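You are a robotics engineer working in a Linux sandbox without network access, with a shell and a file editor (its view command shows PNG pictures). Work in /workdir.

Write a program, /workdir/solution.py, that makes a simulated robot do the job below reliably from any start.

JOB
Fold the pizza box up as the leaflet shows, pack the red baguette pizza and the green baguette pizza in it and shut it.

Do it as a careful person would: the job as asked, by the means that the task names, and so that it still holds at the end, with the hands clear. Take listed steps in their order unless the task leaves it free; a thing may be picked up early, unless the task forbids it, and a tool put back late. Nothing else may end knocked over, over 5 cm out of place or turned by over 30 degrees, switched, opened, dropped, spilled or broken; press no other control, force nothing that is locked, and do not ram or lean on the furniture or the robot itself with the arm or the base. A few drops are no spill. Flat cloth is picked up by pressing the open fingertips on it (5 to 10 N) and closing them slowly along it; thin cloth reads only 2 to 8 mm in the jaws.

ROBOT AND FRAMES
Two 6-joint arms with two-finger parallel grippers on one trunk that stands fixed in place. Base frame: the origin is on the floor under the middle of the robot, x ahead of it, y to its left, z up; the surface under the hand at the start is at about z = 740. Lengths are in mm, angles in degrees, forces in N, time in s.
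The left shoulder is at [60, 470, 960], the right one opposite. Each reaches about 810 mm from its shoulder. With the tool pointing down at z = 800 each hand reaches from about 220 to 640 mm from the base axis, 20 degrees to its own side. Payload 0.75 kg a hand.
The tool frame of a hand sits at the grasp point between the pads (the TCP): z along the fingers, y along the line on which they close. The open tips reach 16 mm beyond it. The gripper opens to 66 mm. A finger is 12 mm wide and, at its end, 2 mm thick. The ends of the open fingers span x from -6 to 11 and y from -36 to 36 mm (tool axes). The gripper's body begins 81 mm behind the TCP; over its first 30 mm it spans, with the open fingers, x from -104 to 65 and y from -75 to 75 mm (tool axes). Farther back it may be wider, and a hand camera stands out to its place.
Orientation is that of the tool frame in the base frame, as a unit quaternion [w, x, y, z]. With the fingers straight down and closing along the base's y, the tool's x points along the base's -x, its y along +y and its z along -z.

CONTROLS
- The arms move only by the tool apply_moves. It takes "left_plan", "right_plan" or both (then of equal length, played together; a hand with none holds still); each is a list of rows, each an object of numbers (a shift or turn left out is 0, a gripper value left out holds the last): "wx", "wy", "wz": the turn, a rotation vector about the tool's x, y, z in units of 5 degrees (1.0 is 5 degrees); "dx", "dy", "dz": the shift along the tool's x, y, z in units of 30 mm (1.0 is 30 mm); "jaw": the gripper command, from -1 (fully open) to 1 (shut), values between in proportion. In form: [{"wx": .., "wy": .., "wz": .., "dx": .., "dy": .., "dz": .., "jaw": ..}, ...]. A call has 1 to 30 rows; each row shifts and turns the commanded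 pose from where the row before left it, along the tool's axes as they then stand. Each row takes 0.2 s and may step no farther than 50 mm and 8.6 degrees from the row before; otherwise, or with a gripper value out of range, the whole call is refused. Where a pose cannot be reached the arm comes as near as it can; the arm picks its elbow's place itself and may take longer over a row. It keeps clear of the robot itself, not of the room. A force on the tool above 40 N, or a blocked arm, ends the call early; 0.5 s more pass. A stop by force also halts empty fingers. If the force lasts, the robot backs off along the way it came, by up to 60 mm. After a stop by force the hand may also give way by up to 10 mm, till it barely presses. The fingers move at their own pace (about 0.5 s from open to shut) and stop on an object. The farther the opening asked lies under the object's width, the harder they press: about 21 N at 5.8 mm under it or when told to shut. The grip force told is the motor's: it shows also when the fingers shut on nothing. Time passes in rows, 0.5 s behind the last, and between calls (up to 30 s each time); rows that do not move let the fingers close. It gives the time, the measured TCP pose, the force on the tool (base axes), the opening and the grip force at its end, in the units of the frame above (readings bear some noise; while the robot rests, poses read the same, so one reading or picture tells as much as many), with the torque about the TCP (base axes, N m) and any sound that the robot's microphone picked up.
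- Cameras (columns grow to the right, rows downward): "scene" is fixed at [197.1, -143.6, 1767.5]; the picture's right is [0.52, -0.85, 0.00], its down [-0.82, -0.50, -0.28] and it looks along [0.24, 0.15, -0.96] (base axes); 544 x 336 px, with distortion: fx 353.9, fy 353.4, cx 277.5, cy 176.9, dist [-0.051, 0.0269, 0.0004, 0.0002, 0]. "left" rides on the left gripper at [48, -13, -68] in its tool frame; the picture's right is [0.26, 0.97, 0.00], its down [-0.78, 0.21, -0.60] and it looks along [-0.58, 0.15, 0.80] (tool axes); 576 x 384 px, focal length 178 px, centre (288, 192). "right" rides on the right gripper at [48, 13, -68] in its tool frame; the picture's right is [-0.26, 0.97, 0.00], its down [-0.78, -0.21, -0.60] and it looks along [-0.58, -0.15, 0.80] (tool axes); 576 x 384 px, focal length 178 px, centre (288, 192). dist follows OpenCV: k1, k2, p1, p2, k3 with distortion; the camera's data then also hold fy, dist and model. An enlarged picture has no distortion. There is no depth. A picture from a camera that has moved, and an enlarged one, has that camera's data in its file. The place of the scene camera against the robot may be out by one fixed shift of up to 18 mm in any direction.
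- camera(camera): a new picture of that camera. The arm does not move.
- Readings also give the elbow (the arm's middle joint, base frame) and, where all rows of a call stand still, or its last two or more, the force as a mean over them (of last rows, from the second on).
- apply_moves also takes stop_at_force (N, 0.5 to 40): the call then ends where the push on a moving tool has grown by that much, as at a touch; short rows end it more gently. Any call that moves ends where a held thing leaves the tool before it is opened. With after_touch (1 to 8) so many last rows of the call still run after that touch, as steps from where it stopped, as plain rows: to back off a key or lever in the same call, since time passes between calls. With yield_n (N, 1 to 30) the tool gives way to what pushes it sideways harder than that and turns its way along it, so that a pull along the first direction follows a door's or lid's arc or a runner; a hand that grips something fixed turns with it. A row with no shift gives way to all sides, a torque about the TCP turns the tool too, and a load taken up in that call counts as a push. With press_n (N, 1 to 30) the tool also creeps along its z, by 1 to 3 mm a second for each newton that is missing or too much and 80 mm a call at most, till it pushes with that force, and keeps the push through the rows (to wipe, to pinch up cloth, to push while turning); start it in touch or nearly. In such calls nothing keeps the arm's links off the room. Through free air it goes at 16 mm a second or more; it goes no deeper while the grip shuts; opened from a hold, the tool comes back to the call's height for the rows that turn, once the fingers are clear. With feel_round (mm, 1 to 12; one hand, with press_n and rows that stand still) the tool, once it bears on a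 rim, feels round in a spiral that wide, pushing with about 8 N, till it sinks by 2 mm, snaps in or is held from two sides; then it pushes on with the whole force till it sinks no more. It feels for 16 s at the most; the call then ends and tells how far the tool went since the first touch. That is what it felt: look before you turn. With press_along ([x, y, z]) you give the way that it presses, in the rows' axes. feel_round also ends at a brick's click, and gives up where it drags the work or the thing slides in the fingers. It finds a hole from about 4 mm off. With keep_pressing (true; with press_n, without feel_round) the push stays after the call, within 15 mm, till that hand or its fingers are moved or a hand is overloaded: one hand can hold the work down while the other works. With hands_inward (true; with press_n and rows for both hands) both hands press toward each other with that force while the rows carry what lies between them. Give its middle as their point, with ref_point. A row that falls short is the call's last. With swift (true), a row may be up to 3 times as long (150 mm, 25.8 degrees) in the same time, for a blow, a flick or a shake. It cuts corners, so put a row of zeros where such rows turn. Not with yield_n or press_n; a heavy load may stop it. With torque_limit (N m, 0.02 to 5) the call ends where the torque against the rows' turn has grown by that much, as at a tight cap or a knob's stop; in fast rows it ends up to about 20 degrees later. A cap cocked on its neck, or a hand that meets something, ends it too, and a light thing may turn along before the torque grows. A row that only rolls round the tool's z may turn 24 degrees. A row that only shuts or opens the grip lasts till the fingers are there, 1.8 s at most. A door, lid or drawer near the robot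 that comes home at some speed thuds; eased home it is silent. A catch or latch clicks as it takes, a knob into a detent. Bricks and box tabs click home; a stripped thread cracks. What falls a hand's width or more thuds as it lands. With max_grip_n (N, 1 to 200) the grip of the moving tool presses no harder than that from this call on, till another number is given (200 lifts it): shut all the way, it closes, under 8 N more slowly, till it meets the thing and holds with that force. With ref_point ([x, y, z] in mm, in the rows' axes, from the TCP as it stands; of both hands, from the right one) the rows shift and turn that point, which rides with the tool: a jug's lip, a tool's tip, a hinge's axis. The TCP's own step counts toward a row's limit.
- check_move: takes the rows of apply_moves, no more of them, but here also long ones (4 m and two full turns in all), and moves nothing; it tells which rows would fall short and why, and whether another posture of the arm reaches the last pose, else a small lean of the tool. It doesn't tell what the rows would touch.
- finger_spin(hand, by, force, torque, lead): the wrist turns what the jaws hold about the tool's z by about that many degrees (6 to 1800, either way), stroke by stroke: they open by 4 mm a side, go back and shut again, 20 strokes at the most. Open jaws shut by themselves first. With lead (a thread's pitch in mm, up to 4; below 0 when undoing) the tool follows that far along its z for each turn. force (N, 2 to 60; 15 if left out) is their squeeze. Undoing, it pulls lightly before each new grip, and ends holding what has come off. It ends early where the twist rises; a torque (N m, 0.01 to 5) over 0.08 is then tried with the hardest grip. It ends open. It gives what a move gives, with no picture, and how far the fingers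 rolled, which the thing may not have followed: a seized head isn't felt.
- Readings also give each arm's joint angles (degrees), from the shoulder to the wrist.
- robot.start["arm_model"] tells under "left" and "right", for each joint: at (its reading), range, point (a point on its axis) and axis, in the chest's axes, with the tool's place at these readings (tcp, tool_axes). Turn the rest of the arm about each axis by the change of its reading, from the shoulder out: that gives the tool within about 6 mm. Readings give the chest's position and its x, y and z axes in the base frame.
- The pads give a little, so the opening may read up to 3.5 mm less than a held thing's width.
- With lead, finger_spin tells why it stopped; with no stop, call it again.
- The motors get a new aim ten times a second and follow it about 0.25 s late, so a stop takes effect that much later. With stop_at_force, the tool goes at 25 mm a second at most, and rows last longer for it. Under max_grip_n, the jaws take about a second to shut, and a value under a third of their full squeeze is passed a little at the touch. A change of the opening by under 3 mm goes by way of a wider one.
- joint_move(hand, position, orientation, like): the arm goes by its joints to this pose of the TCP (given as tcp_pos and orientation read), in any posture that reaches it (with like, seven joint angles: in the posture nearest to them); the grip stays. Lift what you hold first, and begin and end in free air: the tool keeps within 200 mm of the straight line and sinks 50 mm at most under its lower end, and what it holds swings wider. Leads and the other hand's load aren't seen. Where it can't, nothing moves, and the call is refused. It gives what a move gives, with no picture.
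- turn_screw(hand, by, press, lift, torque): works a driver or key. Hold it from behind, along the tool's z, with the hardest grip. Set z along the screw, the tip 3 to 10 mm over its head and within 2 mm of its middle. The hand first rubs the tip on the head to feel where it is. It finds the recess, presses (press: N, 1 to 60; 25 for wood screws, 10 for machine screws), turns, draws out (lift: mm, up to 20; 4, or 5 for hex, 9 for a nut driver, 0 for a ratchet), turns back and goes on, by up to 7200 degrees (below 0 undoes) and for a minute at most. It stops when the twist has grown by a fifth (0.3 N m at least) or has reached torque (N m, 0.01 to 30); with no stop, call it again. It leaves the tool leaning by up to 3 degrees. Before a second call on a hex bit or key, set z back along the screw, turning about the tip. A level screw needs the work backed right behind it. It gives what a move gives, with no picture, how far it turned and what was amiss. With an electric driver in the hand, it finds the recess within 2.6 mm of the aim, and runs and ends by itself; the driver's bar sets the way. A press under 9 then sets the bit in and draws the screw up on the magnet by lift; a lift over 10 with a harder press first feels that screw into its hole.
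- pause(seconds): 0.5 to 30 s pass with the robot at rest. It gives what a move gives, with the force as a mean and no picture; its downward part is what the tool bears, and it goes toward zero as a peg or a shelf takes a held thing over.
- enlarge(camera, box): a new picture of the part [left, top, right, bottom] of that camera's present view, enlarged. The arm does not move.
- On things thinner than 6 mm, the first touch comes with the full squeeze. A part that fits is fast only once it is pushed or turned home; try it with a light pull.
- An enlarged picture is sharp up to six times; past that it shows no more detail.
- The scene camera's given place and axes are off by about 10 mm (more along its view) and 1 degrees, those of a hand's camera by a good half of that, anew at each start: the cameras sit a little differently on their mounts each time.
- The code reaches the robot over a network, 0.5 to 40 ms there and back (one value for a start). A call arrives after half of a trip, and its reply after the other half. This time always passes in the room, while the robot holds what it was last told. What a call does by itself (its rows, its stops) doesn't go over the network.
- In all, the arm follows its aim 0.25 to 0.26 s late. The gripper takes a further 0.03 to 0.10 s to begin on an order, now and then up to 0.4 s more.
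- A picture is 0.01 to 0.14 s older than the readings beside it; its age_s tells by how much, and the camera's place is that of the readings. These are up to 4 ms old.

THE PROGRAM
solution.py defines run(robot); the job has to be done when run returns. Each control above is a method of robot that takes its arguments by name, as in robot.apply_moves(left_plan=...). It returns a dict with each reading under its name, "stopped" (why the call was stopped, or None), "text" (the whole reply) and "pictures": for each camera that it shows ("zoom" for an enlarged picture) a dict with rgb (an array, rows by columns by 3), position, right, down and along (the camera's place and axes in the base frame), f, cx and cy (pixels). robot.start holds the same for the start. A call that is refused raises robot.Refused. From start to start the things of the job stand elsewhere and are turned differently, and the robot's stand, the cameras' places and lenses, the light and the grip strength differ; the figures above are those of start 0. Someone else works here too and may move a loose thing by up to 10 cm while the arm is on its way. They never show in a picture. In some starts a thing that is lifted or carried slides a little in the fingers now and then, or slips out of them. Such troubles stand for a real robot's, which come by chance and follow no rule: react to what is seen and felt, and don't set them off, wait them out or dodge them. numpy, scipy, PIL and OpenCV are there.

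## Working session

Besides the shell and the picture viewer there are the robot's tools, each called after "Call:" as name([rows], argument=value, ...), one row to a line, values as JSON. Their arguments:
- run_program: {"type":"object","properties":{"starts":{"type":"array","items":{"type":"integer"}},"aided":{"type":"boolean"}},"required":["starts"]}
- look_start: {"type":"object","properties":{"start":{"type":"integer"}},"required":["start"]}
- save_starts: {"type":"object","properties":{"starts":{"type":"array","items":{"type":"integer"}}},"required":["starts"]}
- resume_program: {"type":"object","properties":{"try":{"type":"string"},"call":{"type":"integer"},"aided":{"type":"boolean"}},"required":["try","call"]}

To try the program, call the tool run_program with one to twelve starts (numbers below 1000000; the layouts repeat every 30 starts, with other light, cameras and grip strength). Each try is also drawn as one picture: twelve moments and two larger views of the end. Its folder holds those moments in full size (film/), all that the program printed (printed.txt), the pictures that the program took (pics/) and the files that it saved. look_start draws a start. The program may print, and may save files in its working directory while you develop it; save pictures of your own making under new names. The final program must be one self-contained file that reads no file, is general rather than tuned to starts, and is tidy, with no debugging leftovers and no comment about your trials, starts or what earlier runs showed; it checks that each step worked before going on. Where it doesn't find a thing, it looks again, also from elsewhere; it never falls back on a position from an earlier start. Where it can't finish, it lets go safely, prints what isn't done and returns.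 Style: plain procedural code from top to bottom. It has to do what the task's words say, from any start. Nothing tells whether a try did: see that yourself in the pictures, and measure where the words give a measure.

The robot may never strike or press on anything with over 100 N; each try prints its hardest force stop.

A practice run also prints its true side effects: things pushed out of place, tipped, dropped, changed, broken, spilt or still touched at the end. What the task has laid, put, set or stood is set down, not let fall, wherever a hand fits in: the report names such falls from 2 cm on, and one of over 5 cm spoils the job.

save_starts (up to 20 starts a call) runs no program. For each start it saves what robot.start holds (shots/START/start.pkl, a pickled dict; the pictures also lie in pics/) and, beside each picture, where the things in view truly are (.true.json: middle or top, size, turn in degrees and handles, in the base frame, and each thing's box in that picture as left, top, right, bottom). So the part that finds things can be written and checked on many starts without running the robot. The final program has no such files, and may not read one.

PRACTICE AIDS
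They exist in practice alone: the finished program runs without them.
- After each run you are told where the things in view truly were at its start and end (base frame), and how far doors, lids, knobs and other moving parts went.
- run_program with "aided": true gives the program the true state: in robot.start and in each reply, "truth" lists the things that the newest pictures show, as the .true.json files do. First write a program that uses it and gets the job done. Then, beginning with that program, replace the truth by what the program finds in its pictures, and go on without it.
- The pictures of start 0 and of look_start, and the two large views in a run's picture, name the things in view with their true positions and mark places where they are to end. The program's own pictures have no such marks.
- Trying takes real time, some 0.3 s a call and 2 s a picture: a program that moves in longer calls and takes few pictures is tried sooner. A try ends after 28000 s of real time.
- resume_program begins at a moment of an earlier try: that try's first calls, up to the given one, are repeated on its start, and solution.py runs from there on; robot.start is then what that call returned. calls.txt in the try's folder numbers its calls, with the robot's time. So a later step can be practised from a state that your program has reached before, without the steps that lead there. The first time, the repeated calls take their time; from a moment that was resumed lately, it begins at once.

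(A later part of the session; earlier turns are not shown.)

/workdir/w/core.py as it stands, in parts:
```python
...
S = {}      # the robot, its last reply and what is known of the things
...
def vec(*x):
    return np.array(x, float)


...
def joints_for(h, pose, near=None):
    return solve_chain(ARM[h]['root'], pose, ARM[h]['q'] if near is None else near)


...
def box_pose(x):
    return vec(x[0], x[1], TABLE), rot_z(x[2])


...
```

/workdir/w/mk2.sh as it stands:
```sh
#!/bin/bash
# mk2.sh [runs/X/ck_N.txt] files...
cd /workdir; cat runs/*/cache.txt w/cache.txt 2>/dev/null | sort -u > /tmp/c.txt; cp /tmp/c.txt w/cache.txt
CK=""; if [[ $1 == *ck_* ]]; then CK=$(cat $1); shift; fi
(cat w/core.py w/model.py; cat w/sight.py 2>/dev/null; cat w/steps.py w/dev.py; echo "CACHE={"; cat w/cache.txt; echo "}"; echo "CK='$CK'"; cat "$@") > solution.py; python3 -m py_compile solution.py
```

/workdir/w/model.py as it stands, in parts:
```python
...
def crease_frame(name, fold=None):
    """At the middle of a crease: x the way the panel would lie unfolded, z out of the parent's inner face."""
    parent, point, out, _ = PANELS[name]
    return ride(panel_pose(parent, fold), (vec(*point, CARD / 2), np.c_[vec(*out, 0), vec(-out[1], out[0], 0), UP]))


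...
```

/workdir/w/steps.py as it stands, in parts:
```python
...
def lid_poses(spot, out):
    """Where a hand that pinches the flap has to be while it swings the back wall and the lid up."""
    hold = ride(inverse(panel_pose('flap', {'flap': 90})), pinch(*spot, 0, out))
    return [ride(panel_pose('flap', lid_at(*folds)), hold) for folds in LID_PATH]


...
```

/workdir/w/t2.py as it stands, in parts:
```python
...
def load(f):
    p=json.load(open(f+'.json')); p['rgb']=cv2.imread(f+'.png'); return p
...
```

```bash
cd /workdir; cat w/steps.py
```

```text
# ---------------------------------------------------------------- working with force

def settle_on(h, pose, way_in):
    """Comes to a pose in free air from a short way off, and corrects what the soft arm lacks."""
    move(h, moved(pose, way_in))
    trim(h)
    move(h, pose, rows=2)
    trim(h)


def bear(h, *steps, **options):
    """Goes through steps of (pose, opening, push, rows), then learns how far the push was out."""
    a, way = ARM[h], None
    for pose, opening, push, rows in steps:
        way = line(h, pose, opening, push + a['extra'], rows, way)
    go(**{h: way}, **options)
    a['extra'] = np.clip(a['extra'] + 0.7 * (push + force(h)), -12, 12)


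def follow(each=1, most=22, **steps):
    """Takes hands through steps of (pose, opening, push), making up for the arms' lag after every few."""
    for i in range(0, max(map(len, steps.values())), each):
        ways = dict.fromkeys(steps)
        for h in steps:
            for pose, opening, push in steps[h][i:i + each]:
                ways[h] = line(h, pose, opening, push, 2, ways[h])
        go(**ways)
        for h in steps:
            a = ARM[h]
            a['bias'] = np.clip(a['bias'] + 0.6 * (a['q'] - a['offset'] - motor_joints(h)), -3, 3)
            watch(h)
            if np.linalg.norm(force(h) + a['push']) > most:
                raise Trouble(f'the {h} hand is caught')


def watch(h, tag=''):
    pass


def dwell(seconds):
    S['reply'] = S['robot'].pause(seconds=seconds)
    hear()


def relax(h):
    """Takes all push off the hand."""
    ARM[h]['extra'] = np.zeros(3)
    shift(h, UP * 2, push=np.zeros(3), rows=2)


def withdraw():
    """Lets go, and draws the hands that are low down back along their fingers."""
    for h in HANDS:
        if wanted(h)[0][2] < TABLE + 260 and np.abs(ARM[h]['q'] - park_joints(h)).max() > 1:
            try:
                relax(h)
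                move(h, wanted(h), opening=min(66, S['reply'][h + '_opening'] + 16), rows=2, max_grip_n=200)
                shift(h, UP * 10 - wanted(h)[1][:, 2] * 45)
                shift(h, UP * 30)
            except Trouble as trouble:
                print(trouble)


def attempt(step, *details):
    """Does a step, gets clear if it fails, and looks at what came of it."""
    try:
        step(*details)
    except Trouble as trouble:
        print(trouble)
        withdraw()
    look()


def holding_options(h):
    for u, v in product((-50, 0, 50), (-60, -20, 20, 60)):
        for lean, heading in [(0, 0)] + list(product((20, 35, 48), range(30, 181, 30))):
            for roll in (0, 90, 180, 270):
                R = rot_z(-SIGN[h] * heading) @ rot_y(lean) @ axes(-UP, rot_z(roll)[:, 1])
                pose = placed((box_point(u, v, CARD), np.eye(3)), np.zeros(3), R)
                yield h, lean / 25 + np.hypot(u, v) / 100, [(moved(pose, -R[:, 2] * 45), 0), (pose, 0)], None


def hold_for(options, moving, touched=(), also=np.zeros((0, 4))):
    """Picks one of a hand's options and pins the box's base to the table with the other hand, out of its way."""
    holders, best = {}, None
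    for merit, option, swept, q in ranked(options, moving, touched)[:24]:
        if best and best[0] >= merit:
            break
        h = other(option[0])
        if h not in holders:
            holders[h] = ranked(holding_options(h))
        for entry in holders[h]:
            if best and best[0] >= min(merit, entry[0]):
                break
            apart = gap(entry[2][-len(balls_now(h)):], np.r_[swept, also])
            total = min(merit, entry[0], apart / 3)
            if apart > 8 and (best is None or total > best[0]):
                best = total, option, q, entry
    if best is None:
        raise Trouble(f'the hands cannot both get at the {moving[0]}')
    _, option, q, (_, (h, _, plan, _), _, hover) = best
    S['chosen'] = best[0]
    pose = plan[1][0]
    ARM[h]['tip'] = vec(1.5, 0, 16)
    travel(h, hover, 0)
    settle_on(h, moved(pose, UP * 4), -pose[1][:, 2] * 8)
    bear(h, (pose, None, -UP * 2, 2), (pose, None, -UP * 12, 2))
    bear(h, (pose, None, -UP * 22, 2))
    bear(h, (pose, None, -UP * 22, 1))
    watch(h, 'holds')
    return option, q


def stop_holding(h):
    relax(h)
    shift(h, UP * 6 - wanted(h)[1][:, 2] * 45)


# ---------------------------------------------------------------- creasing with one hand
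# One finger pins the card behind the crease. The other grips the panel's cut edge, and the hand rolls back.

LENGTH = {'side': 53.2, 'wing': 45.6, 'flap': 45.5, 'wall': 51.5}
BEHIND = 6          # how far behind the crease the card is pinned
LEVEL = -2.4        # the roll at which one fingertip is on the card and the other on the table


def straddle(frame, lean, flip, roll, opening, up=0):
    return placed(frame, vec(-BEHIND - 2.2, 0, CARD / 2 + up), jaws_along_x(roll, lean, flip), -flip * (opening / 2 + 2.2))


def pinch(frame, lean, flip, roll, out):
    return placed(frame, rot_y(-roll) @ vec(0, 0, out), jaws_along_x(roll, lean, flip))


def spring_back(angle):
    """Where a crease comes to rest after being held at an angle for some seconds."""
    return max(0.0, 0.6 * (angle - 6))


def length_of(name):
    return LENGTH[name.split()[-1]]


def spots_on(name, spots):
    """Both hands, and frames along a crease, each with the leans and flips that a hand may take there."""
    for h, along, lean, flip in product(HANDS, spots, (0, -15, 15, -28, 28), (1, -1)):
        yield h, abs(lean) / 6 + abs(along) / 40, (ride(crease_frame(name), (vec(0, along, 0), np.eye(3))), lean, flip)


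def lifting_options(name):
    for (h, cost, spot), roll in product(spots_on(name, (0, -20, 20, -40, 40)), (48, 41, 34) if S['fold'][name] >= 4 else (21,)):
        last = straddle(*spot, roll, length_of(name) + 2)
        plan = [(straddle(*spot, LEVEL, 64, 60), 64), (straddle(*spot, LEVEL, 64), 64), (last, length_of(name)),
                (moved(last, UP * 40), 64)]
        yield h, cost - roll / 4, plan, (spot, roll)


def level_out(h, spot, push):
    """Rolls the hand till the outer fingertip bears on the table too. Gives that roll."""
    out = spot[0][1][:, 0]
    for roll in LEVEL + 0.3 - 0.55 * np.arange(5):
        bear(h, (straddle(*spot, roll, S['reply'][h + '_opening']), None, push, 2))
        lever = (torque(h) @ np.cross(out, UP) - 16 * force(h) @ out) / max(force(h)[2], 5)
        watch(h, f'level {roll:.1f} {lever:.0f}')
        if lever > -15:
            break
    return roll


def lift(name):
    """Grips a panel's edge, rolls it up and holds it there, so that it springs back only part of the way."""
    _, (h, _, _, (spot, roll)), _, hover = choose(lifting_options(name), family(name))
    rest = S['fold'][name]
    width = length_of(name) * cos(rest) + BEHIND
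    pose = lambda roll, opening=None: straddle(*spot, roll, opening or S['reply'][h + '_opening'])
    squeeze, start = 19 if rest < 15 else 13, LEVEL + (0.3 if rest < 4 else 1.2)
    inward = -spot[0][1][:, 0]
    push = -UP * (0.6 * squeeze + 11 - 4 * inward @ unit(spot[0][0] - shoulder(h))) + inward * 0.3 * squeeze
    ARM[h]['tip'] = vec(1.5, -spot[2] * 27, 16)
    travel(h, hover, min(65.5, width + 6))
    settle_on(h, moved(pose(start), UP * 3), UP * 5)
    bear(h, (pose(start), None, -UP * 2, 2), (pose(start), None, -UP * 13, 2))
    watch(h, f'landed {spot[1:]} {roll}')
    if rest < 4:
        start = level_out(h, spot, push) - 0.3
    bear(h, (pose(start), None, push, 1), (pose(start, width - 2), 0, push, 8), max_grip_n=squeeze)
    watch(h, 'grip')
    for angle in np.linspace(0, roll, int(roll / 13) + 2)[1:]:
        bear(h, (pose(angle), None, push, 4))
        watch(h, angle)
        if S['reply'][h + '_opening'] < width - 20:
            break
    else:
        dwell(5)
        S['fold'][name] = spring_back(rest + roll + 3)
    relax(h)
    shift(h, UP * 14, opening=65.5, rows=2, max_grip_n=200)
    shift(h, UP * 40)


# ---------------------------------------------------------------- holding a standing panel

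def fork(spot, name, angle, depth):
    """The pose and the opening that have one finger at a leaning panel's edge and the other on its inner face."""
    opening = depth * abs(cos(angle)) / sin(angle) + 3
    point = vec(length_of(name) * cos(angle) - depth * cos(angle) / sin(angle) / 2, 0, length_of(name) * sin(angle) - depth)
    return placed(spot[0], point, jaws_along_x(0, *spot[1:])), opening


def depth_of(name):
    return min(25, length_of(name) * sin(S['fold'][name]) - 3)


def grab_plan(spot, name):
    pose = fork(spot, name, S['fold'][name], depth_of(name))[0]
    return [(moved(pose, UP * 50), 66), (pose, 66), (pinch(*spot, 0, length_of(name) - 25), 0)]


def grab(h, spot, name, hover):
    """Closes the fingers on a panel, which stands it upright. Gives the fingertips' height on it."""
    rest, depth = S['fold'][name], depth_of(name)
    pose, opening = fork(spot, name, rest, depth)
    ARM[h]['tip'] = vec(1.5, 0, 16)
    travel(h, hover, min(66, opening + 28))
    settle_on(h, pose, UP * (depth + 8))
    way = None
    for opening in np.arange(opening - 4, 4, -6):
        angle = np.degrees(np.arctan2(depth, opening - 3))
        way = line(h, fork(spot, name, angle, depth + (angle - rest) / 25)[0], opening, None, 2, way)
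    out = length_of(name) - depth - 2
    go(**{h: line(h, pinch(*spot, 0, out), 0, -UP * 3, 4, way)})
    watch(h, 'shut')
    for _ in range(2):
        if S['reply'][h + '_opening'] > 3.6:    # a grip that has stalled only goes on after it has been eased
            move(h, wanted(h), opening=S['reply'][h + '_opening'] + 1)
            move(h, wanted(h), opening=0, rows=4)
            watch(h, 'shut')
    if not 1 < S['reply'][h + '_opening'] < 7:
        raise Trouble(f'the fingers did not shut on the {name}')
    return out


def let_go(h, name, outward):
    aside = outward * max(0, length_of(name) * cos(S['fold'][name]) - 26)
    shift(h, aside, opening=66, push=np.zeros(3), rows=4)
    shift(h, UP * 55)


def bending_options(name, angle):
    for h, cost, spot in spots_on(name, (0, -20, 20, -40, 40)):
        yield h, cost, grab_plan(spot, name) + [(pinch(*spot, min(angle - 90, 48), 25), 0)], spot


def bend(name, angle):
    """Holds a panel folded over to the angle, so that it springs back only part of the way."""
    _, (h, _, _, spot), _, hover = choose(bending_options(name, angle), family(name))
    out = grab(h, spot, name, hover)
    top = min(angle - 90, np.degrees(np.arctan2(out + 85, 76)))
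    for part in (0.5, 0.9, 1):
        move(h, pinch(*spot, top * (part - 0.2), out), pinch(*spot, top * part, out), push=-UP * 5)
        trim(h) if part < 1 else dwell(9)
        watch(h, f'roll {top * part:.0f}')
    move(h, pinch(*spot, top / 2, out), pinch(*spot, 0, out))
    S['fold'][name] = max(S['fold'][name], spring_back(90 + top))
    let_go(h, name, spot[0][1][:, 0])


def drag_options(goal):
    for name in ('near side', 'far side'):
        for h, cost, spot in spots_on(name, (0, -40, 40)) if S['fold'][name] > 50 else ():
            plan = grab_plan(spot, name)
            there = ride(goal, ride(inverse(S['box']), plan[-1][0]))
            yield h, cost, plan + [(there, 0), (moved(there, UP * 55), 66)], (spot, name)


def drag(goal):
    """Takes the box by a standing side and slides it to a new place."""
    _, (h, _, _, (spot, name)), _, hover = choose(drag_options(goal), list(PANELS))
    there = ride(goal, ride(inverse(S['box']), pinch(*spot, 0, grab(h, spot, name, hover))))
    size = max(np.linalg.norm(there[0] - wanted(h)[0]) / 10, np.linalg.norm(turn_of(wanted(h)[1].T @ there[1])) / 2)
    move(h, moved(wanted(h), UP * 3), moved(there, UP * 3), rows=2 + int(size / 2))
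    trim(h)
    move(h, there, rows=2)
    S['box'] = goal
    let_go(h, name, np.zeros(3))


# ---------------------------------------------------------------- ears

EAR_PATH = [(42, -26), (42, -14), (42, -2), (40, 13), (32, 28), (18, 40), (1, 44), (-15, 42), (-26, 36), (-34, 28), (-38, 22)]


def ear_steps(name, lean, slant, flip):
    """The outer fingertip sweeps the ear round, low down, so that the side hardly gives way."""
    side = PANELS[name][0]
    out, inward = box_dir(*PANELS[name][2], 0), -box_dir(*PANELS[side][2], 0)
    tool = axes(-(UP * cos(slant) + inward * sin(slant)) * cos(lean) - out * sin(lean),
                (inward * cos(slant) - UP * sin(slant)) * flip)
    corner = box_point(PANELS[side][1][0], PANELS[name][1][1], 17), np.eye(3)
    steps = []
    for (x, n), (x0, n0) in zip(EAR_PATH, EAR_PATH[:1] + EAR_PATH):
        push = 3 * unit(out * (x - x0) + inward * (n - n0)) if n > -10 else np.zeros(3)
        steps.append((placed(corner, out * x + inward * n, tool, -flip * 31), 62, push))
    return steps


def ear_options(name):
    for h, lean, slant, flip in product(HANDS, (10, 22, 32, 42), (-14, -7, 0, 7), (1, -1)):
        steps = ear_steps(name, lean, slant, flip)
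        plan = [(moved(steps[0][0], UP * 55), 62)] + [step[:2] for step in steps[::2]]
        yield h, abs(lean - 25) / 10 + abs(slant + 11) / 4, plan + [(moved(steps[-1][0], UP * 65), 62)], steps


def fold_ear(name):
    (h, _, plan, steps), hover = hold_for(ear_options(name), [name], [PANELS[name][0]])
    ARM[h]['tip'] = vec(1.5, 0, 16)
    travel(h, hover, 62)
    settle_on(h, steps[0][0], UP * 45)
    follow(2, **{h: steps[1:]})
    dwell(6)
    watch(h, 'held')
    move(h, steps[-4][0], moved(steps[-5][0], UP * 65), push=np.zeros(3), rows=3)
    S['fold'][name] = 85
    stop_holding(other(h))


# ---------------------------------------------------------------- the front wall

FRONT = ('front wall', 'wall top', 'inner wall')
FRONT_PATH = [  # the three folds, the place pushed, the hand's slant, its push, and the outer finger's place
    (42, 0, 4, 36, 32, 0, 140), (56, 2, 6, 32, 32, 1, 140), (70, 3, 8, 26, 32, 2, 140), (83, 4, 8, 21, 32, 3, 140),
    (91, 16, 10, 19, 32, 8, 140), (91, 34, 10, 19, 32, 10, 140), (91, 54, 10, 19, 32, 10, 140), (91, 74, 11, 21, 30, 10, 20),
    (91, 92, 14, 25, 25, 9, 6), (91, 97, 28, 31, 18, 8, 3), (91, 97, 44, 36, 10, 8, 2), (91, 97, 58, 38, 3, 8, 2)]


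def raising_steps(frame, lean, flip):
    """The outer finger slides under the lifted edge, swings the front wall up and lets it sink back."""
    pose = lambda x, z: placed(frame, vec(x, 0, z), jaws_along_x(-38, lean, flip), flip * 35)
    steps = [(pose(x, -1.5), 66, -frame[1][:, 0] * push - UP * 2) for x, push in ((122, 0), (108, 0), (98, 2))]
    for a in range(8, 100, 11):
        steps.append((pose(90 * cos(a), 90 * sin(a)), 66, frame[1] @ vec(-sin(a), 0, cos(a)) * min(4.5, a / 6)))
    return steps + [(pose(r * cos(a), r * sin(a)), 66, np.zeros(3)) for a, r in ((75, 90), (58, 90), (42, 90), (28, 150))]


def wall_steps(frame, lean, flip):
    """The inner finger pushes the panels up, over and down. The outer one stays in front of the wall."""
    pose = lambda point, slant, opening: placed(frame, point, jaws_along_x(-slant, lean, flip), -flip * opening / 2)
    steps = []
    for wall, top, inner, out, slant, push, ahead in FRONT_PATH:
        R = rot_y(-wall - top - inner)
        point = rot_y(-wall) @ vec(53.5, 0, 0) + rot_y(-wall - top) @ vec(6.6, 0, 0) + R @ vec(out, 0, -2)
        opening = 66 if ahead > 66 else min(66, (ahead - point[0]) / cos(slant))
        steps.append((pose(point, slant, opening), opening, frame[1] @ R[:, 2] * push))
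    return steps


def round_wall(frame, lean, flip, opening):
    """The pose with the fingertips just over the base and the outer finger against the front wall."""
    return placed(frame, vec(CARD / 2, 0, 4.5), jaws_along_x(-2, lean, flip), flip * opening / 2)


def wall_options():
    for h, along, lean, flip in product(HANDS, (0, -18, 18), (0, -15, 15, -30, 30), (1, -1)):
        frame = ride(crease_frame('front wall'), (vec(0, along, 0), np.eye(3)))
        first, second = raising_steps(frame, lean, flip), wall_steps(frame, lean, flip)
        plan = [(moved(first[0][0], box_dir(0, -25, 60)), 66)] + [step[:2] for step in first[::3] + second[::2]]
        yield h, abs(lean) / 10 + abs(along) / 15, plan, (first, second, (frame, lean, flip))


def fold_front():
    (h, _, _, (first, second, spot)), hover = hold_for(wall_options(), FRONT, ['near front ear', 'far front ear'])
    ARM[h]['tip'] = vec(1.5, 0, 16)
    travel(h, hover, 66)
    settle_on(h, moved(first[0][0], UP * 3), box_dir(0, -6, 6))
    follow(2, **{h: first[:-4]})
    dwell(4)
    follow(4, **{h: first[-4:]})
    move(h, moved(second[0][0], box_dir(0, -20, 25)))
    settle_on(h, second[0][0], box_dir(0, -10, 0))
    follow(**{h: second[1:]})
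    follow(**{h: [(round_wall(*spot, 34), 34, np.zeros(3))] * 2})
    for _ in range(8):
        move(h, round_wall(*spot, max(10, S['reply'][h + '_opening'] - 10)), opening=0, rows=4)
        watch(h, 'shut')
        dwell(3)
        watch(h, 'squeezed')
        if S['reply'][h + '_opening'] < 9.5:
            break
        move(h, round_wall(*spot, S['reply'][h + '_opening']), opening=S['reply'][h + '_opening'] + 1)
    dwell(6)
    watch(h, 'held')
    move(h, wanted(h), opening=30, rows=3)
    shift(h, UP * 70, rows=5)
    S['fold'].update(dict.fromkeys(FRONT + ('near side', 'far side'), 90))
    stop_holding(other(h))


def pressing_options(point):
    for h, (lean, heading), flip in product(HANDS, [(0, 0)] + list(product((15, 30), range(0, 360, 45))), (1, -1)):
        R = rot_z(heading) @ rot_y(lean) @ rot_z(-heading) @ jaws_along_x(0, 0, flip)
        pose = placed(S['box'], point, R)
        yield h, lean / 5, [(moved(pose, UP * 30), 0), (pose, 0)], pose


def seat_tabs():
    """Presses the wall top down, which drives the tabs home in their slots."""
    _, (h, _, _, pose), _, hover = choose(pressing_options(vec(0, -91.5, 57)), FRONT)
    ARM[h]['tip'] = vec(1.5, 0, 16)
    travel(h, hover, 0)
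    settle_on(h, moved(pose, UP * 5), UP * 6)
    for push in (4, 12, 20, 26, 30, 30):
        bear(h, (pose, None, -UP * push, 2))
        watch(h, push)
    dwell(10)
    watch(h, 'held')
    relax(h)
    shift(h, UP * 40)


# ---------------------------------------------------------------- the lid

BACK = ('back wall', 'lid', 'flap')
LID_PATH = [(0, 0, 90), (8, 6, 78), (20, 12, 66), (35, 15, 58), (52, 17, 52), (70, 18, 47), (84, 19, 43), (92, 20, 42)]


def lid_at(wall, lid, flap=None):
    return dict(zip(BACK, (wall, lid, S['fold']['flap'] if flap is None else flap)))


def lid_poses(spot, out):
    """Where a hand that pinches the flap has to be while it swings the back wall and the lid up."""
    hold = ride(inverse(panel_pose('flap', {'flap': 90})), pinch(*spot, 0, out))
    return [ride(panel_pose('flap', lid_at(*folds)), hold) for folds in LID_PATH]


def raising_options():
    for h, cost, spot in spots_on('flap', (0, -25, 25)):
        yield h, cost, grab_plan(spot, 'flap') + [(pose, 0) for pose in lid_poses(spot, 19)[1:]], spot


def raise_lid():
    moving = family('back wall')
    (h, _, _, spot), hover = hold_for(raising_options(), moving, also=panel_balls(moving, lid_at(*LID_PATH[-1])))
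    poses = lid_poses(spot, grab(h, spot, 'flap', hover))
    follow(2, **{h: [(pose, None, np.zeros(3)) for pose in poses[1:] + poses[-1:]]})
    dwell(6)
    watch(h, 'held')
    move(h, *poses[-2:-5:-1])
    move(h, poses[4], opening=60, rows=3)
    shift(h, -poses[4][1][:, 2] * 50)
    S['fold'].update(lid_at(52, 8))
    stop_holding(other(h))


SHUT_PATH = [  # the two folds, the place pushed, the hand's slant, its push, and the outer finger's place
    (50, 6, 168, 35, 0, 200), (65, 10, 168, 35, 1, 200), (80, 12, 165, 35, 2, 200), (91, 16, 150, 35, 2, 200),
    (91, 24, 110, 35, 3, 200), (91, 32, 75, 38, 5, 200), (91, 40, 50, 44, 7, 8),
    (91, 50, 47, 45, 7, 3), (90, 59, 47, 44, 7, 2), (90, 66, 47, 42, 7, 2),
    (90, 66, 47, 42, 7, 2), (90, 69, 47, 42, 8, 1), (90, 72, 47, 41, 8, 1), (90, 72, 47, 41, 8, 1),
    (90, 78, 47, 40, 13, 1), (90, 84, 47, 39, 15, 1), (90, 90, 47, 38, 12, 1)]
TUCK_PATH = [(28, 84, 25, 0), (10, 82, 25, 1), (-2, 72, 32, 4), (-12, 62, 42, 5), (-13, 61, 42, 5), (-13, 61, 42, 5),
             (-13, 61, 42, 6), (25, 75, 42, 0)]


def shutting_options(h):
    """The inner finger pushes the lid over. The outer one comes to stand behind the back wall."""
    for along, lean, flip in product((0, -25, 25), (0, -15, 15, -30, 30), (1, -1)):
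        frame, steps = ride(crease_frame('back wall'), (vec(0, along, 0), np.eye(3))), []
        for wall, lid, out, slant, push, behind in SHUT_PATH:
            R = rot_y(-wall - lid)
            point = rot_y(-wall) @ vec(53.2, 0, 0) + R @ vec(out, 0, -1.4)
            opening = min(66, (behind - point[0]) / cos(slant))
            pose = placed(frame, point, jaws_along_x(-slant, lean, flip), -flip * (opening / 2 + 1))
            steps.append((pose, opening, frame[1] @ R[:, 2] * push))
        plan = [(moved(steps[0][0], frame[1] @ vec(35, 0, 15)), 66)] + [step[:2] for step in steps[::2]]
        yield h, abs(lean) / 10 + abs(along) / 15, plan, steps


def tucking_options(h):
    """The back of the shut fingers bends the flap in till it hangs inside the front wall."""
    for along, lean, flip in product((0, -25, 25), (0, -15, 15, -30, 30), (1, -1)):
        frame = ride(crease_frame('front wall'), (vec(0, along, 0), np.eye(3)))
        steps = [(placed(frame, vec(x, 0, z), jaws_along_x(-slant, lean, flip), -flip * 2.2), 0, -frame[1][:, 0] * push)
                 for x, z, slant, push in TUCK_PATH]
        yield h, abs(lean) / 10 + abs(along) / 15, [(moved(steps[0][0], box_dir(0, -20, 0)), 0)] + [s[:2] for s in steps], steps


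def clamping_options(h):
    for along, lean, flip in product((0, -25, 25), (0, -15, 15, -30, 30), (1, -1)):
        frame = ride(crease_frame('front wall'), (vec(0, along, 0), np.eye(3)))
        pose = placed(frame, vec(-3.3, 0, 20), jaws_along_x(0, lean, flip))
        yield h, abs(lean) / 10 + abs(along) / 15, [(moved(pose, UP * 55), 28), (pose, 28)], pose


def clamp_front(h):
    _, (_, _, _, pose), _, hover = choose(clamping_options(h), FRONT)
    ARM[h]['tip'] = vec(1.5, 0, 16)
    travel(h, hover, 28)
    settle_on(h, pose, UP * 45)
    move(h, pose, opening=12, rows=2)
    move(h, pose, opening=0, rows=4, push=-UP * 3)
    watch(h, 'clamps')


def shut_lid():
    moving = family('back wall')
    _, (h, _, _, steps), _, hover = choose(shutting_options('left'), moving)
    g = other(h)
    _, (_, _, _, tuck), _, ready = choose(tucking_options(g), moving)
    clamp_front(g)
    ARM[h]['tip'] = vec(1.5, 0, 16)
    travel(h, hover, 66)
    settle_on(h, steps[0][0], box_dir(0, 15, 0))
    follow(**{h: steps[1:7]})
    move(g, wanted(g), opening=24, push=np.zeros(3), rows=2)
    shift(g, UP * 45)
    shift(g, box_dir(0, -50, 0), opening=0)
    go(**{g: swing(g, ready)})
    settle_on(g, tuck[0][0], box_dir(0, -8, 0))
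    follow(**{h: steps[7:10]})
    follow(**{h: steps[10:], g: tuck[1:]})
    S['fold'].update(lid_at(90, 90, 90))
    _, (_, _, _, pose), _, hover = choose((o for o in pressing_options(vec(0, -70, 56)) if o[0] == g), moving)
    go(**{g: swing(g, hover)})
    settle_on(g, moved(pose, UP * 20), UP * 5)
    for push in (4, 10, 12):
        bear(g, (pose, None, -UP * push, 2))
        watch(g, push)
    dwell(12)
    watch(g, 'held')
    move(h, wanted(h), opening=66, push=np.zeros(3), rows=2)
    shift(h, -wanted(h)[1][:, 2] * 50)
    watch(h, 'off')
    relax(g)
    shift(g, UP * 40)
    watch(g, 'off')
```

```bash
cd /workdir; cat w/off.py; cat w/e25.py; cat w/e23.py; cat w/feas.py; ls runs | tail -5; cat runs/073_start22/printed.txt | tail -30; grep -n "def resq" -A25 w/e2[45].py | head -60
```

```text
# offline: exec(open('w/off.py').read()) after mk2.sh with a checkpoint
exec(open('/workdir/solution.py').read())
s,a,d,i=pickle.loads(zlib.decompress(base64.b64decode(CK))); S.update(s); ARM.update(a); D.update(d)
S['reply']={'left_opening':66,'right_opening':66}
def why(h,plan,moving,touched=()):
    things,spared=obstacles(moving),obstacles((*moving,*touched)); q=vec(0,0,90,0,60,0)
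    for pose,o in plan:
        q,m=joints_for(h,pose,q); b=balls(h,q,o)
        print('  ',pose[0].round(),'q',q.round(),'margin %.0f room %.0f fing %.0f'%(m,room(b[FINGERS:],things),gap(b[:FINGERS],spared)))
STEPS=[('',None,0)]*25+[('raise',raise_lid,1),('shut',shut_lid,1)]
def lifts(n):
    for k in range(5):
        if S['fold'][n]<28: attempt(lift,n)
STEPS=[('lift far',lambda:lifts('far side'),1),('bend far',lambda:bend('far side',145),0),
('drag',lambda:drag(box_pose((425,110,0))),0),
('lift near',lambda:lifts('near side'),1),('bend near',lambda:bend('near side',145),1),
('drag',lambda:drag(box_pose((398,100,0))),0),
('fbe',lambda:fold_ear('far back ear'),0),('nbe',lambda:fold_ear('near back ear'),0),
('ffe',lambda:fold_ear('far front ear'),0),('nfe',lambda:fold_ear('near front ear'),0),
('str far',lambda:bend('far side',90),0),('str near',lambda:bend('near side',90),0),
('drag',lambda:drag(box_pose((382,98,0))),0),
('lift I',lambda:lifts('inner wall'),1),('bend I',lambda:bend('inner wall',90),1)]
# which plans exist at a box pose: feas.py x y yaw ...
import sys,time; exec(open('/workdir/w/core.py').read()+open('/workdir/w/model.py').read()+open('/workdir/w/steps.py').read())
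np.set_printoptions(precision=1,suppress=True,linewidth=200)
S.update(fold=dict.fromkeys(PANELS,0.),reply={'left_opening':66,'right_opening':66},things=np.array([(625+.58*z,y,740+z,30) for y in range(-30,420,40) for z in range(0,270,35)]))
for h in HANDS: ARM[h]=dict(root=shoulder(h),q=np.zeros(6))
for h in HANDS: ARM[h]['q']=park_joints(h)
class Done(Exception): pass
def travel(h,q,o): raise Done(h)
def one(opts,*m):
    r=ranked(opts,*m); return f"{r[0][1][0][0]}{r[0][0]:.0f}" if r else '--'
def two(opts,*m):
    try: hold_for(opts,*m)
    except Done as e: return f"{other(str(e))[0]}{S['chosen']:.0f}"
    except Trouble: return '--'+one(opts,*m)
def cr(n):
    a=one(lifting_options(n),family(n)); S['fold'][n]=38
    return a+'/'+one(bending_options(n,90 if n=='inner wall' else 145),family(n))
def feas(x):
    S['box']=box_pose(x); F=S['fold']=dict.fromkeys(PANELS,0.); o=[]
    for n in ('far side','near side'): o.append(n[0]+'s:'+cr(n)); F[n]=84
    for n in ('far back ear','near back ear','far front ear','near front ear'): o.append(n[0]+n.split()[1][0]+':'+two(list(ear_options(n)),[n],[PANELS[n][0]])); F[n]=88
    o.append('edge:'+cr('inner wall')); F['inner wall']=43
    o.append('wall:'+two(list(wall_options()),FRONT,['near front ear','far front ear']))
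    F.update({'front wall':90,'wall top':90,'inner wall':90,'near side':88,'far side':88})
    for n in ('far wing','near wing','flap'): o.append(n[:3]+':'+cr(n)); F[n]=60
    print(x,*o,flush=True)
if __name__=='__main__':
    a=list(map(float,sys.argv[1:]))
    for i in range(0,len(a),3): t=time.time(); feas(a[i:i+3])
    print(time.time()-t)
072_start22
073_start22
074_start22
075_start22
076_start22
STEP resq
  r there -1,-94,20 e 1,1,-2 f -2,-4,1 o 30,0 
      [89.8, 69.6, 108.6] 30.2
  r 14 -2,-96,14 e 2,2,4 f -2,-3,1 o 14,0 
      [89.8, 69.6, 108.5] 14.2
  r o10 -2,-96,14 e 2,2,4 f -3,-4,2 o 11,2 
      [89.8, 69.6, 108.5] 10.9
  r o7 -1,-95,13 e 1,2,5 f 0,0,4 o 9,11 
      [89.9, 69.5, 109.1] 9.3
  r o4 -1,-96,13 e 1,3,5 f -3,-3,1 o 9,19 T=72
      [89.9, 71.7, 108.4] 8.7
  r o1 -1,-96,13 e 1,3,5 f -3,-3,0 o 9,19 
      [89.9, 71.7, 108.4] 8.7
  r push -1,-96,13 e 1,3,5 f -3,-2,13 o 9,18 
      [89.9, 72.2, 108.0] 8.7
  r push -1,-96,13 e 1,2,5 f 2,3,17 o 9,19 t1 
      [89.9, 72.8, 107.4] 8.7
  r o3 -1,-96,13 e 1,3,5 f -3,-2,6 o 9,19 t1 T=73 I=107
      [89.8, 73.3, 106.9] 8.7
  r o5 -1,-96,13 e 1,3,5 f -2,-3,6 o 9,19 t1 
      [89.8, 73.4, 106.8] 8.7
  r o7 -1,-96,13 e 1,3,5 f -3,-2,7 o 9,20 t1 
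      [89.8, 73.5, 106.8] 8.7
  r o9 -2,-98,8 e 1,5,10 f 0,0,4 o 9,2 T=76 I=104
      [89.7, 76.5, 103.8] 9.3
  r open -1,-98,5 e 1,5,13 f 1,1,0 o 30,0 
      [89.6, 76.7, 102.3] 30.2
LOOK  367 [400, 101, 742] 2.0 ns=89 fs=89 nfe=90? ffe=90 nbe=96 fbe=96 F=90 T=77 I=102
[ck 17 call 368] 
```

```bash
cd /workdir; ls runs/073_start22 runs/074_start22; grep -rn "def resq" -A22 w/ runs/073_start22/*.py 2>/dev/null | head -40; cat runs/074_start22/printed.txt | tail -20; tail -50 runs/071_start22/printed.txt
```

```text
runs/073_start22:
calls.txt
ck_368.txt
film
film.png
log.pkl
pics
printed.txt
solution.py

runs/074_start22:
calls.txt
ck_383.txt
film
film.png
log.pkl
pics
printed.txt
solution.py
runs/073_start22/solution.py:1278:def resq():
runs/073_start22/solution.py-1279-    frame=crease_frame('front wall')
runs/073_start22/solution.py-1280-    opts=[('right',0,[(moved(round_wall(frame,l,f,30),UP*70),30),(round_wall(frame,l,f,30),30)],(frame,l,f)) for l in (0,) for f in (1,-1)]
runs/073_start22/solution.py-1281-    _,(h,_,_,spot),_,hover=choose(opts,list(PANELS))
runs/073_start22/solution.py-1282-    ARM[h]['tip']=vec(1.5,0,16)
runs/073_start22/solution.py-1283-    travel(h,hover,30)
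runs/073_start22/solution.py-1284-    p=moved(round_wall(*spot,9.4),UP*12)
runs/073_start22/solution.py-1285-    settle_on(h,p,UP*20)
runs/073_start22/solution.py-1286-    def w(t):
runs/073_start22/solution.py-1287-        watch(h,t); print('     ',[D['T']['pizza box '+n]['now'] for n in ('front wall','wall top','inner wall')],S['reply'][h+'_opening'])
runs/073_start22/solution.py-1288-    w('there')
runs/073_start22/solution.py-1289-    move(h,p,opening=14,rows=3); w('14')
runs/073_start22/solution.py-1290-    for o in (10,7,4,1):
runs/073_start22/solution.py-1291-        move(h,p,opening=o,rows=3); dwell(1); w(f'o{o}')
runs/073_start22/solution.py-1292-    bear(h,(p,None,-UP*10,3)); w('push')
runs/073_start22/solution.py-1293-    bear(h,(p,None,-UP*14,3)); w('push')
runs/073_start22/solution.py-1294-    S['robot'].camera(camera='right')
runs/073_start22/solution.py-1295-    for o in (3,5,7,9):
runs/073_start22/solution.py-1296-        move(h,p,opening=o,rows=3,push=-UP*5); dwell(1); w(f'o{o}')
runs/073_start22/solution.py-1297-    move(h,p,opening=30,rows=3,push=UP*0); w('open')
runs/073_start22/solution.py-1298-    shift(h,UP*70)
runs/073_start22/solution.py-1299-STEPS=[('',None,0)]*16+[('resq',resq,1)]
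STEP seat
   TEXT 688.8 heard: click, click
  l 4 -1,-92,57 e 1,0,0 f -1,1,11 o 0,18 T=81 I=98
  l 12 -1,-92,57 e 1,0,0 f 0,0,15 o 0,18 
  l 20 -1,-92,57 e 1,0,0 f 1,0,20 o 0,18 T=83 I=96
  l 26 -1,-91,56 e 1,-1,1 f -1,2,23 o 0,18 T=89 I=90
  l 30 -1,-91,56 e 1,-1,1 f -1,1,30 o 0,18 
  l 30 -1,-91,56 e 1,-1,1 f 1,-2,32 o 0,18 
  l held -1,-90,56 e 1,-1,1 f 0,-2,30 o 0,19 
LOOK  382 [400, 101, 741] 2.0 ns=89 fs=89 nfe=90? ffe=90 nbe=96 fbe=96 F=90 T=90 I=89
[ck 18 call 383] STEP front
  l holds -49,18,3 e -1,2,-1 f 1,0,25 o 0,19 T=0
  r  5,-185,21 e -5,8,0 f -3,-7,7 o 66,0 
  r  0,-159,34 e 0,1,2 f 1,-4,-1 o 66,0 F=9 T=6 I=11
  r  -2,-140,72 e 2,-6,-4 f 2,-2,-4 o 66,1 F=30 T=8 I=12
  r  -4,-119,95 e 4,-5,-1 f 1,-2,-2 o 66,2 F=51
  r  -5,-88,113 e 5,-5,-3 f -2,-5,0 o 66,1 F=73
  r  -3,-60,113 e 3,0,0 f -3,-6,1 o 66,1 F=91
  r  1,-204,89 e -1,3,5 f 2,1,-1 o 66,0 F=50 T=1 I=7
  r  0,-173,64 e 0,-1,-2 f -2,-2,1 o 66,0 F=60
  r  -2,-149,67 e 2,-2,-1 f -2,-3,1 o 66,0 F=73
  r  -3,-130,66 e 3,-1,-1 f -3,-3,1 o 66,0 F=85
  r  -3,-113,60 e 3,-2,2 f -1,-8,3 o 65,0 nfe=109 ffe=108 F=92 T=14 I=16
  r  -3,-106,55 e 3,-2,2 f -2,-6,5 o 66,0 nfe=113 ffe=112 T=30 I=17
  r  -3,-101,48 e 2,-1,3 f -2,-2,6 o 66,1 T=51
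  r  -2,-96,44 e 2,3,2 f -4,-5,12 o 57,1 nfe=98 ffe=98 T=66 I=21
  r  2,-86,43 e -2,2,-3 f -7,-6,12 o 42,1 ns=88 fs=88 nfe=101 ffe=100 T=76 I=23
  r  5,-88,28 e -5,6,3 f -4,0,7 o 40,2 ns=90 fs=90 nfe=93 ffe=92 T=98 I=35
  r  7,-88,20 e -7,6,4 f 0,3,3 o 34,1 I=52
  r  7,-90,21 e -7,5,-1 f -3,0,4 o 28,2 F=90 I=60
  r  5,-80,16 e -4,0,-10 f -3,-8,6 o 35,4 nfe=91 T=95 I=50
  r  5,-80,13 e -4,-1,-7 f -3,-10,8 o 35,4 
  r shut 6,-86,12 e -5,0,-6 f 3,0,8 o 23,23 ffe=90 I=66
  r squeezed 5,-86,12 e -5,1,-6 f 3,-1,6 o 22,21 T=92 I=69
  r shut 0,-87,7 e 0,-3,-1 f 2,-2,6 o 19,22 T=80 I=88
  r squeezed 0,-88,8 e 0,-3,-1 f 1,-2,5 o 18,20 T=78 I=91
  r shut -8,-89,2 e 8,-4,4 f 2,1,4 o 15,17 ns=88 fs=88 T=72 I=100
  r squeezed -8,-92,2 e 7,0,4 f -4,-7,0 o 8,24 I=108
  r held -7,-92,2 e 7,-1,4 f -3,-5,0 o 8,24 
LOOK  337 [400, 106, 741] 1.0 ns=88 fs=88 nfe=90 ffe=90 nbe=96 fbe=96 F=90 T=70 I=109
[ck 16 call 338] 
```

```bash
cd /workdir; w/mk2.sh runs/075_start22/ck_555.txt w/e25.py; cat > /tmp/t1.py <<'E'
exec(open('/workdir/w/off.py').read())
import time
for y in (60,100,180):
  S['box']=box_pose((420,y,0))
  for lean in (-50,-40,-28,0,28,40,50):
    for flip in (1,-1):
      spot=(crease_frame('flap'),lean,flip)
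      q=vec(0,0,90,0,60,0); ms=[]
      for p in lid_poses(spot,19):
        q,m=joints_for('left',p,q); ms.append(int(m))
      print(y,lean,flip,ms,q.round())
E
python3 /tmp/t1.py
```

```text
60 -50 1 [43, 57, 69, 59, 39, 21, 10, 2] [ -69.   52.   50. -110. -102.  143.]
60 -50 -1 [17, 30, 69, 70, 60, 43, 30, 17] [-70.  52.  51.  70. 102. 142.]
60 -40 1 [48, 60, 64, 50, 34, 14, 0, -10] [ -68.   68.   18. -109. -105.  160.]
60 -40 -1 [22, 50, 70, 67, 55, 35, 20, 1] [-68.  65.  23.  69. 114. 156.]
60 -28 1 [51, 42, 31, 33, 26, 4, -15, -20] [ -65.   70.   18. -112. -105.  162.]
60 -28 -1 [51, 59, 49, 50, 47, 25, 1, -17] [-65.  70.  18.  68. 125. 161.]
60 0 1 [45, 51, 56, 44, 22, -11, -32, -50] [-59.  70.  18.  56. 126. -25.]
60 0 -1 [7, 11, 20, 30, 22, -11, -31, -49] [-59.  70.  18.  56. 126. 155.]
60 28 1 [29, 35, 31, 15, -7, -28, -51, -68] [-51.  70.  18.  26. 126. -49.]
60 28 -1 [2, 5, 13, 16, -6, -28, -51, -67] [-52.  70.  18.  25. 126. 130.]
60 40 1 [21, 26, 17, 3, -25, -33, -56, -71] [-48.  70.  18.  -5. 126. -78.]
60 40 -1 [2, 4, 13, 3, -23, -33, -55, -71] [-48.  70.  18.  -6. 126. 101.]
60 50 1 [13, 16, 7, -6, -32, -36, -57, -71] [ -45.   70.   18.  -37.  126. -108.]
60 50 -1 [2, 5, 7, -6, -32, -36, -57, -71] [-46.  70.  18. -37. 126.  71.]
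100 -50 1 [43, 58, 72, 63, 43, 25, 13, 7] [ -68.   43.   67. -111.  -98.  136.]
100 -50 -1 [6, 16, 60, 75, 64, 46, 35, 27] [-68.  43.  68.  69.  98. 135.]
100 -40 1 [49, 62, 67, 51, 38, 19, 5, -2] [ -66.   50.   52. -115. -105.  143.]
100 -40 -1 [8, 30, 73, 65, 59, 40, 27, 19] [-66.  49.  53.  65. 107. 142.]
100 -28 1 [52, 62, 70, 70, 51, 30, 15, 0] [-64.  69.  18.  68. 124. -18.]
100 -28 -1 [33, 47, 41, 46, 48, 30, 15, 0] [-64.  64.  22.  65. 122. 157.]
100 0 1 [45, 53, 58, 47, 27, 3, -16, -33] [-57.  70.  18.  57. 126. -22.]
100 0 -1 [1, 5, 15, 26, 27, 3, -15, -32] [-57.  70.  18.  57. 126. 157.]
100 28 1 [30, 36, 32, 18, 0, -28, -37, -52] [-49.  70.  18.  31. 126. -43.]
100 28 -1 [-1, 1, 9, 18, 0, -28, -37, -52] [-50.  70.  18.  31. 126. 136.]
100 40 1 [21, 27, 19, 6, -13, -34, -42, -56] [-46.  70.  18.   4. 126. -68.]
100 40 -1 [-1, 1, 8, 6, -12, -34, -42, -56] [-46.  70.  18.   3. 126. 111.]
100 50 1 [13, 17, 8, -3, -23, -37, -44, -57] [ -43.   70.   18.  -29.  126. -100.]
100 50 -1 [-1, 1, 8, -3, -23, -37, -44, -57] [-43.  70.  18. -30. 126.  79.]
180 -50 1 [43, 58, 75, 76, 51, 32, 20, 14] [ -64.   30.   92. -110.  -91.  126.]
180 -50 -1 [7, 4, 23, 76, 51, 32, 21, 14] [ -64.   29.   92. -110.  -91.  -54.]
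180 -40 1 [49, 62, 76, 81, 67, 47, 35, 27] [-62.  34.  81.  64.  98. -48.]
180 -40 -1 [9, 7, 74, 53, 47, 26, 14, 7] [ -63.   34.   82. -116.  -98.  -48.]
180 -28 1 [52, 63, 73, 76, 59, 39, 26, 17] [-60.  41.  67.  58. 108. -42.]
180 -28 -1 [36, 12, 19, 32, 38, 18, 5, -2] [ -60.   40.   68. -122. -105.  -42.]
180 0 1 [45, 53, 60, 52, 34, 15, 0, -15] [-53.  69.  18.  61. 126. -17.]
180 0 -1 [1, -2, 3, 17, 29, 15, 0, -14] [-53.  66.  18.  58. 126. 159.]
180 28 1 [30, 36, 34, 22, 7, -11, -31, -33] [-45.  70.  18.  43. 126. -31.]
180 28 -1 [0, -3, 0, 12, 7, -11, -31, -34] [-45.  70.  18.  42. 126. 149.]
180 40 1 [21, 27, 20, 10, -3, -24, -37, -40] [-41.  70.  18.  24. 126. -47.]
180 40 -1 [-1, -3, 0, 10, -3, -24, -37, -40] [-41.  70.  18.  23. 126. 132.]
180 50 1 [13, 17, 9, 0, -12, -38, -41, -43] [-38.  70.  18.  -6. 126. -75.]
180 50 -1 [-1, -3, 0, 0, -12, -39, -42, -43] [-38.  70.  18.  -7. 126. 103.]
```

```bash
cd /workdir; tail -20 runs/072_start22/printed.txt; grep -n "STEPS=" -A3 runs/072_start22/solution.py | tail; grep -n "^def seat_tabs" -A16 runs/072_start22/solution.py; python3 - <<'E'
import json
t=json.load(open('/workdir/shots/22/pics/'+sorted(f for f in __import__('os').listdir('/workdir/shots/22/pics') if 'scene.true' in f)[0]))
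t=t['things'] if isinstance(t,dict) else t
for x in t: print(x)
E
```

```text
STEP seat
  l 4 -2,-91,58 e 2,0,-1 f -5,4,8 o 0,20 
  l 12 -2,-91,58 e 2,0,-1 f 0,0,15 o 0,20 
  l 20 -2,-91,58 e 2,0,-1 f -3,3,21 o 0,20 
  l 26 -2,-91,58 e 2,-1,-1 f 3,-4,28 o 0,21 
  l 30 -2,-91,58 e 2,-1,-1 f -2,3,26 o 0,20 
  l 30 -2,-91,58 e 2,0,-1 f 2,-2,34 o 0,20 
  l held -2,-91,58 e 2,-1,-1 f 2,-2,32 o 0,20 I=107
LOOK  352 [403, 104, 742] 1.0 ns=88 fs=88 nfe=90 ffe=90 nbe=96 fbe=96 F=90 T=70 I=107
[ck 17 call 353] 1278:STEPS=[('',None,0)]*16+[('seat',seat_tabs,1)]
1155:def seat_tabs():
1156-    """Presses the wall top down, which drives the tabs home in their slots."""
1157-    _, (h, _, _, pose), _, hover = choose(pressing_options(vec(0, -91.5, 57)), FRONT)
1158-    ARM[h]['tip'] = vec(1.5, 0, 16)
1159-    travel(h, hover, 0)
1160-    settle_on(h, moved(pose, UP * 5), UP * 6)
1161-    for push in (4, 12, 20, 26, 30, 30):
1162-        bear(h, (pose, None, -UP * push, 2))
1163-        watch(h, push)
1164-    dwell(10)
1165-    watch(h, 'held')
1166-    relax(h)
1167-    shift(h, UP * 40)
1168-
1169-
1170-# ================================================================ DEV ONLY
1171-import pickle, os, base64, zlib, traceback
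{'name': 'pizza box', 'centre': [382.0, 96.0, 741.0], 'size': [183.0, 193.0, 3.0], 'yaw': 2.0, 'tilt': 0, 'foot_top_z': [740.0, 743.0], 'box': [205, 179, 300, 272]}
{'name': 'red baguette pizza', 'centre': [612.0, -184.0, 761.0], 'size': [43.0, 142.0, 18.0], 'yaw': -52.0, 'tilt': 0, 'foot_top_z': [752.0, 769.0], 'box': [376, 182, 395, 234]}
{'name': 'pizza box inside', 'top': [382.0, 98.0, 743.0], 'size': [156.0, 156.0], 'yaw': 2.0}
{'name': 'green baguette pizza', 'centre': [573.0, -129.0, 761.0], 'size': [43.0, 142.0, 18.0], 'yaw': -57.0, 'tilt': 0, 'foot_top_z': [752.0, 769.0], 'box': [353, 183, 369, 235]}
{'name': 'pizza box left back ear', 'centre': [260.0, 215.0, 741.0], 'handles': [[270.0, 238.0, 741.0]], 'moves': 'turns', 'axis': [1.0, 0.03, 0.0], 'pivot': [260.0, 186.0, 741.0], 'now': 0.0, 'shut_open': [90.0, 0.0], 'box': [179, 225, 205, 251]}
{'name': 'pizza box left side', 'centre': [264.0, 92.0, 741.0], 'moves': 'turns', 'axis': [-0.03, 1.0, 0.0], 'pivot': [290.0, 93.0, 741.0], 'now': -0.0, 'shut_open': [90.0, 0.0], 'box': [194, 235, 264, 289]}
{'name': 'pizza box back wall', 'centre': [378.0, 219.0, 741.0], 'moves': 'turns', 'axis': [1.0, 0.03, 0.0], 'pivot': [379.0, 192.0, 741.0], 'now': -0.0, 'shut_open': [90.0, 0.0], 'box': [188, 170, 241, 235]}
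{'name': 'pizza box left lid wing', 'centre': [267.0, 337.0, 741.0], 'handles': [[251.0, 349.0, 741.0]], 'moves': 'turns', 'axis': [-0.03, 1.0, 0.0], 'pivot': [288.0, 335.0, 741.0], 'now': 0.0, 'shut_open': [90.0, 0.0], 'box': [146, 203, 187, 228]}
{'name': 'pizza box lid', 'centre': [375.0, 337.0, 741.0], 'moves': 'turns', 'axis': [1.0, 0.03, 0.0], 'pivot': [378.0, 245.0, 741.0], 'now': 0.0, 'shut_open': [90.0, 0.0], 'box': [152, 139, 224, 223]}
{'name': 'pizza box right back ear', 'centre': [496.0, 222.0, 741.0], 'handles': [[491.0, 244.0, 741.0]], 'moves': 'turns', 'axis': [1.0, 0.03, 0.0], 'pivot': [498.0, 192.0, 741.0], 'now': 0.0, 'shut_open': [90.0, 0.0], 'box': [225, 158, 251, 179]}
{'name': 'pizza box right side', 'centre': [500.0, 99.0, 741.0], 'moves': 'turns', 'axis': [0.03, -1.0, 0.0], 'pivot': [473.0, 98.0, 741.0], 'now': 0.0, 'shut_open': [90.0, 0.0], 'box': [242, 164, 309, 214]}
{'name': 'pizza box left front ear', 'centre': [267.0, -30.0, 741.0], 'handles': [[278.0, -52.0, 741.0]], 'moves': 'turns', 'axis': [-1.0, -0.03, 0.0], 'pivot': [266.0, -1.0, 741.0], 'now': -0.0, 'shut_open': [90.0, 0.0], 'box': [255, 273, 283, 297]}
{'name': 'pizza box front wall', 'centre': [385.0, -27.0, 741.0], 'moves': 'turns', 'axis': [-1.0, -0.03, 0.0], 'pivot': [384.0, -1.0, 741.0], 'now': -0.0, 'shut_open': [90.0, 0.0], 'box': [265, 215, 318, 283]}
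{'name': 'pizza box wall top', 'centre': [386.0, -57.0, 741.0], 'moves': 'turns', 'axis': [-1.0, -0.03, 0.0], 'pivot': [386.0, -54.0, 741.0], 'now': -0.0, 'shut_open': [90.0, 0.0], 'box': [284, 225, 319, 283]}
{'name': 'pizza box right lid wing', 'centre': [483.0, 344.0, 741.0], 'handles': [[498.0, 356.0, 741.0]], 'moves': 'turns', 'axis': [0.03, -1.0, 0.0], 'pivot': [462.0, 340.0, 741.0], 'now': 0.0, 'shut_open': [90.0, 0.0], 'box': [174, 131, 223, 170]}
{'name': 'pizza box inner wall', 'centre': [387.0, -87.0, 741.0], 'handles': [[387.0, -105.0, 741.0]], 'moves': 'turns', 'axis': [-1.0, -0.03, 0.0], 'pivot': [386.0, -61.0, 741.0], 'now': -0.0, 'shut_open': [90.0, 0.0], 'box': [285, 227, 334, 293]}
```

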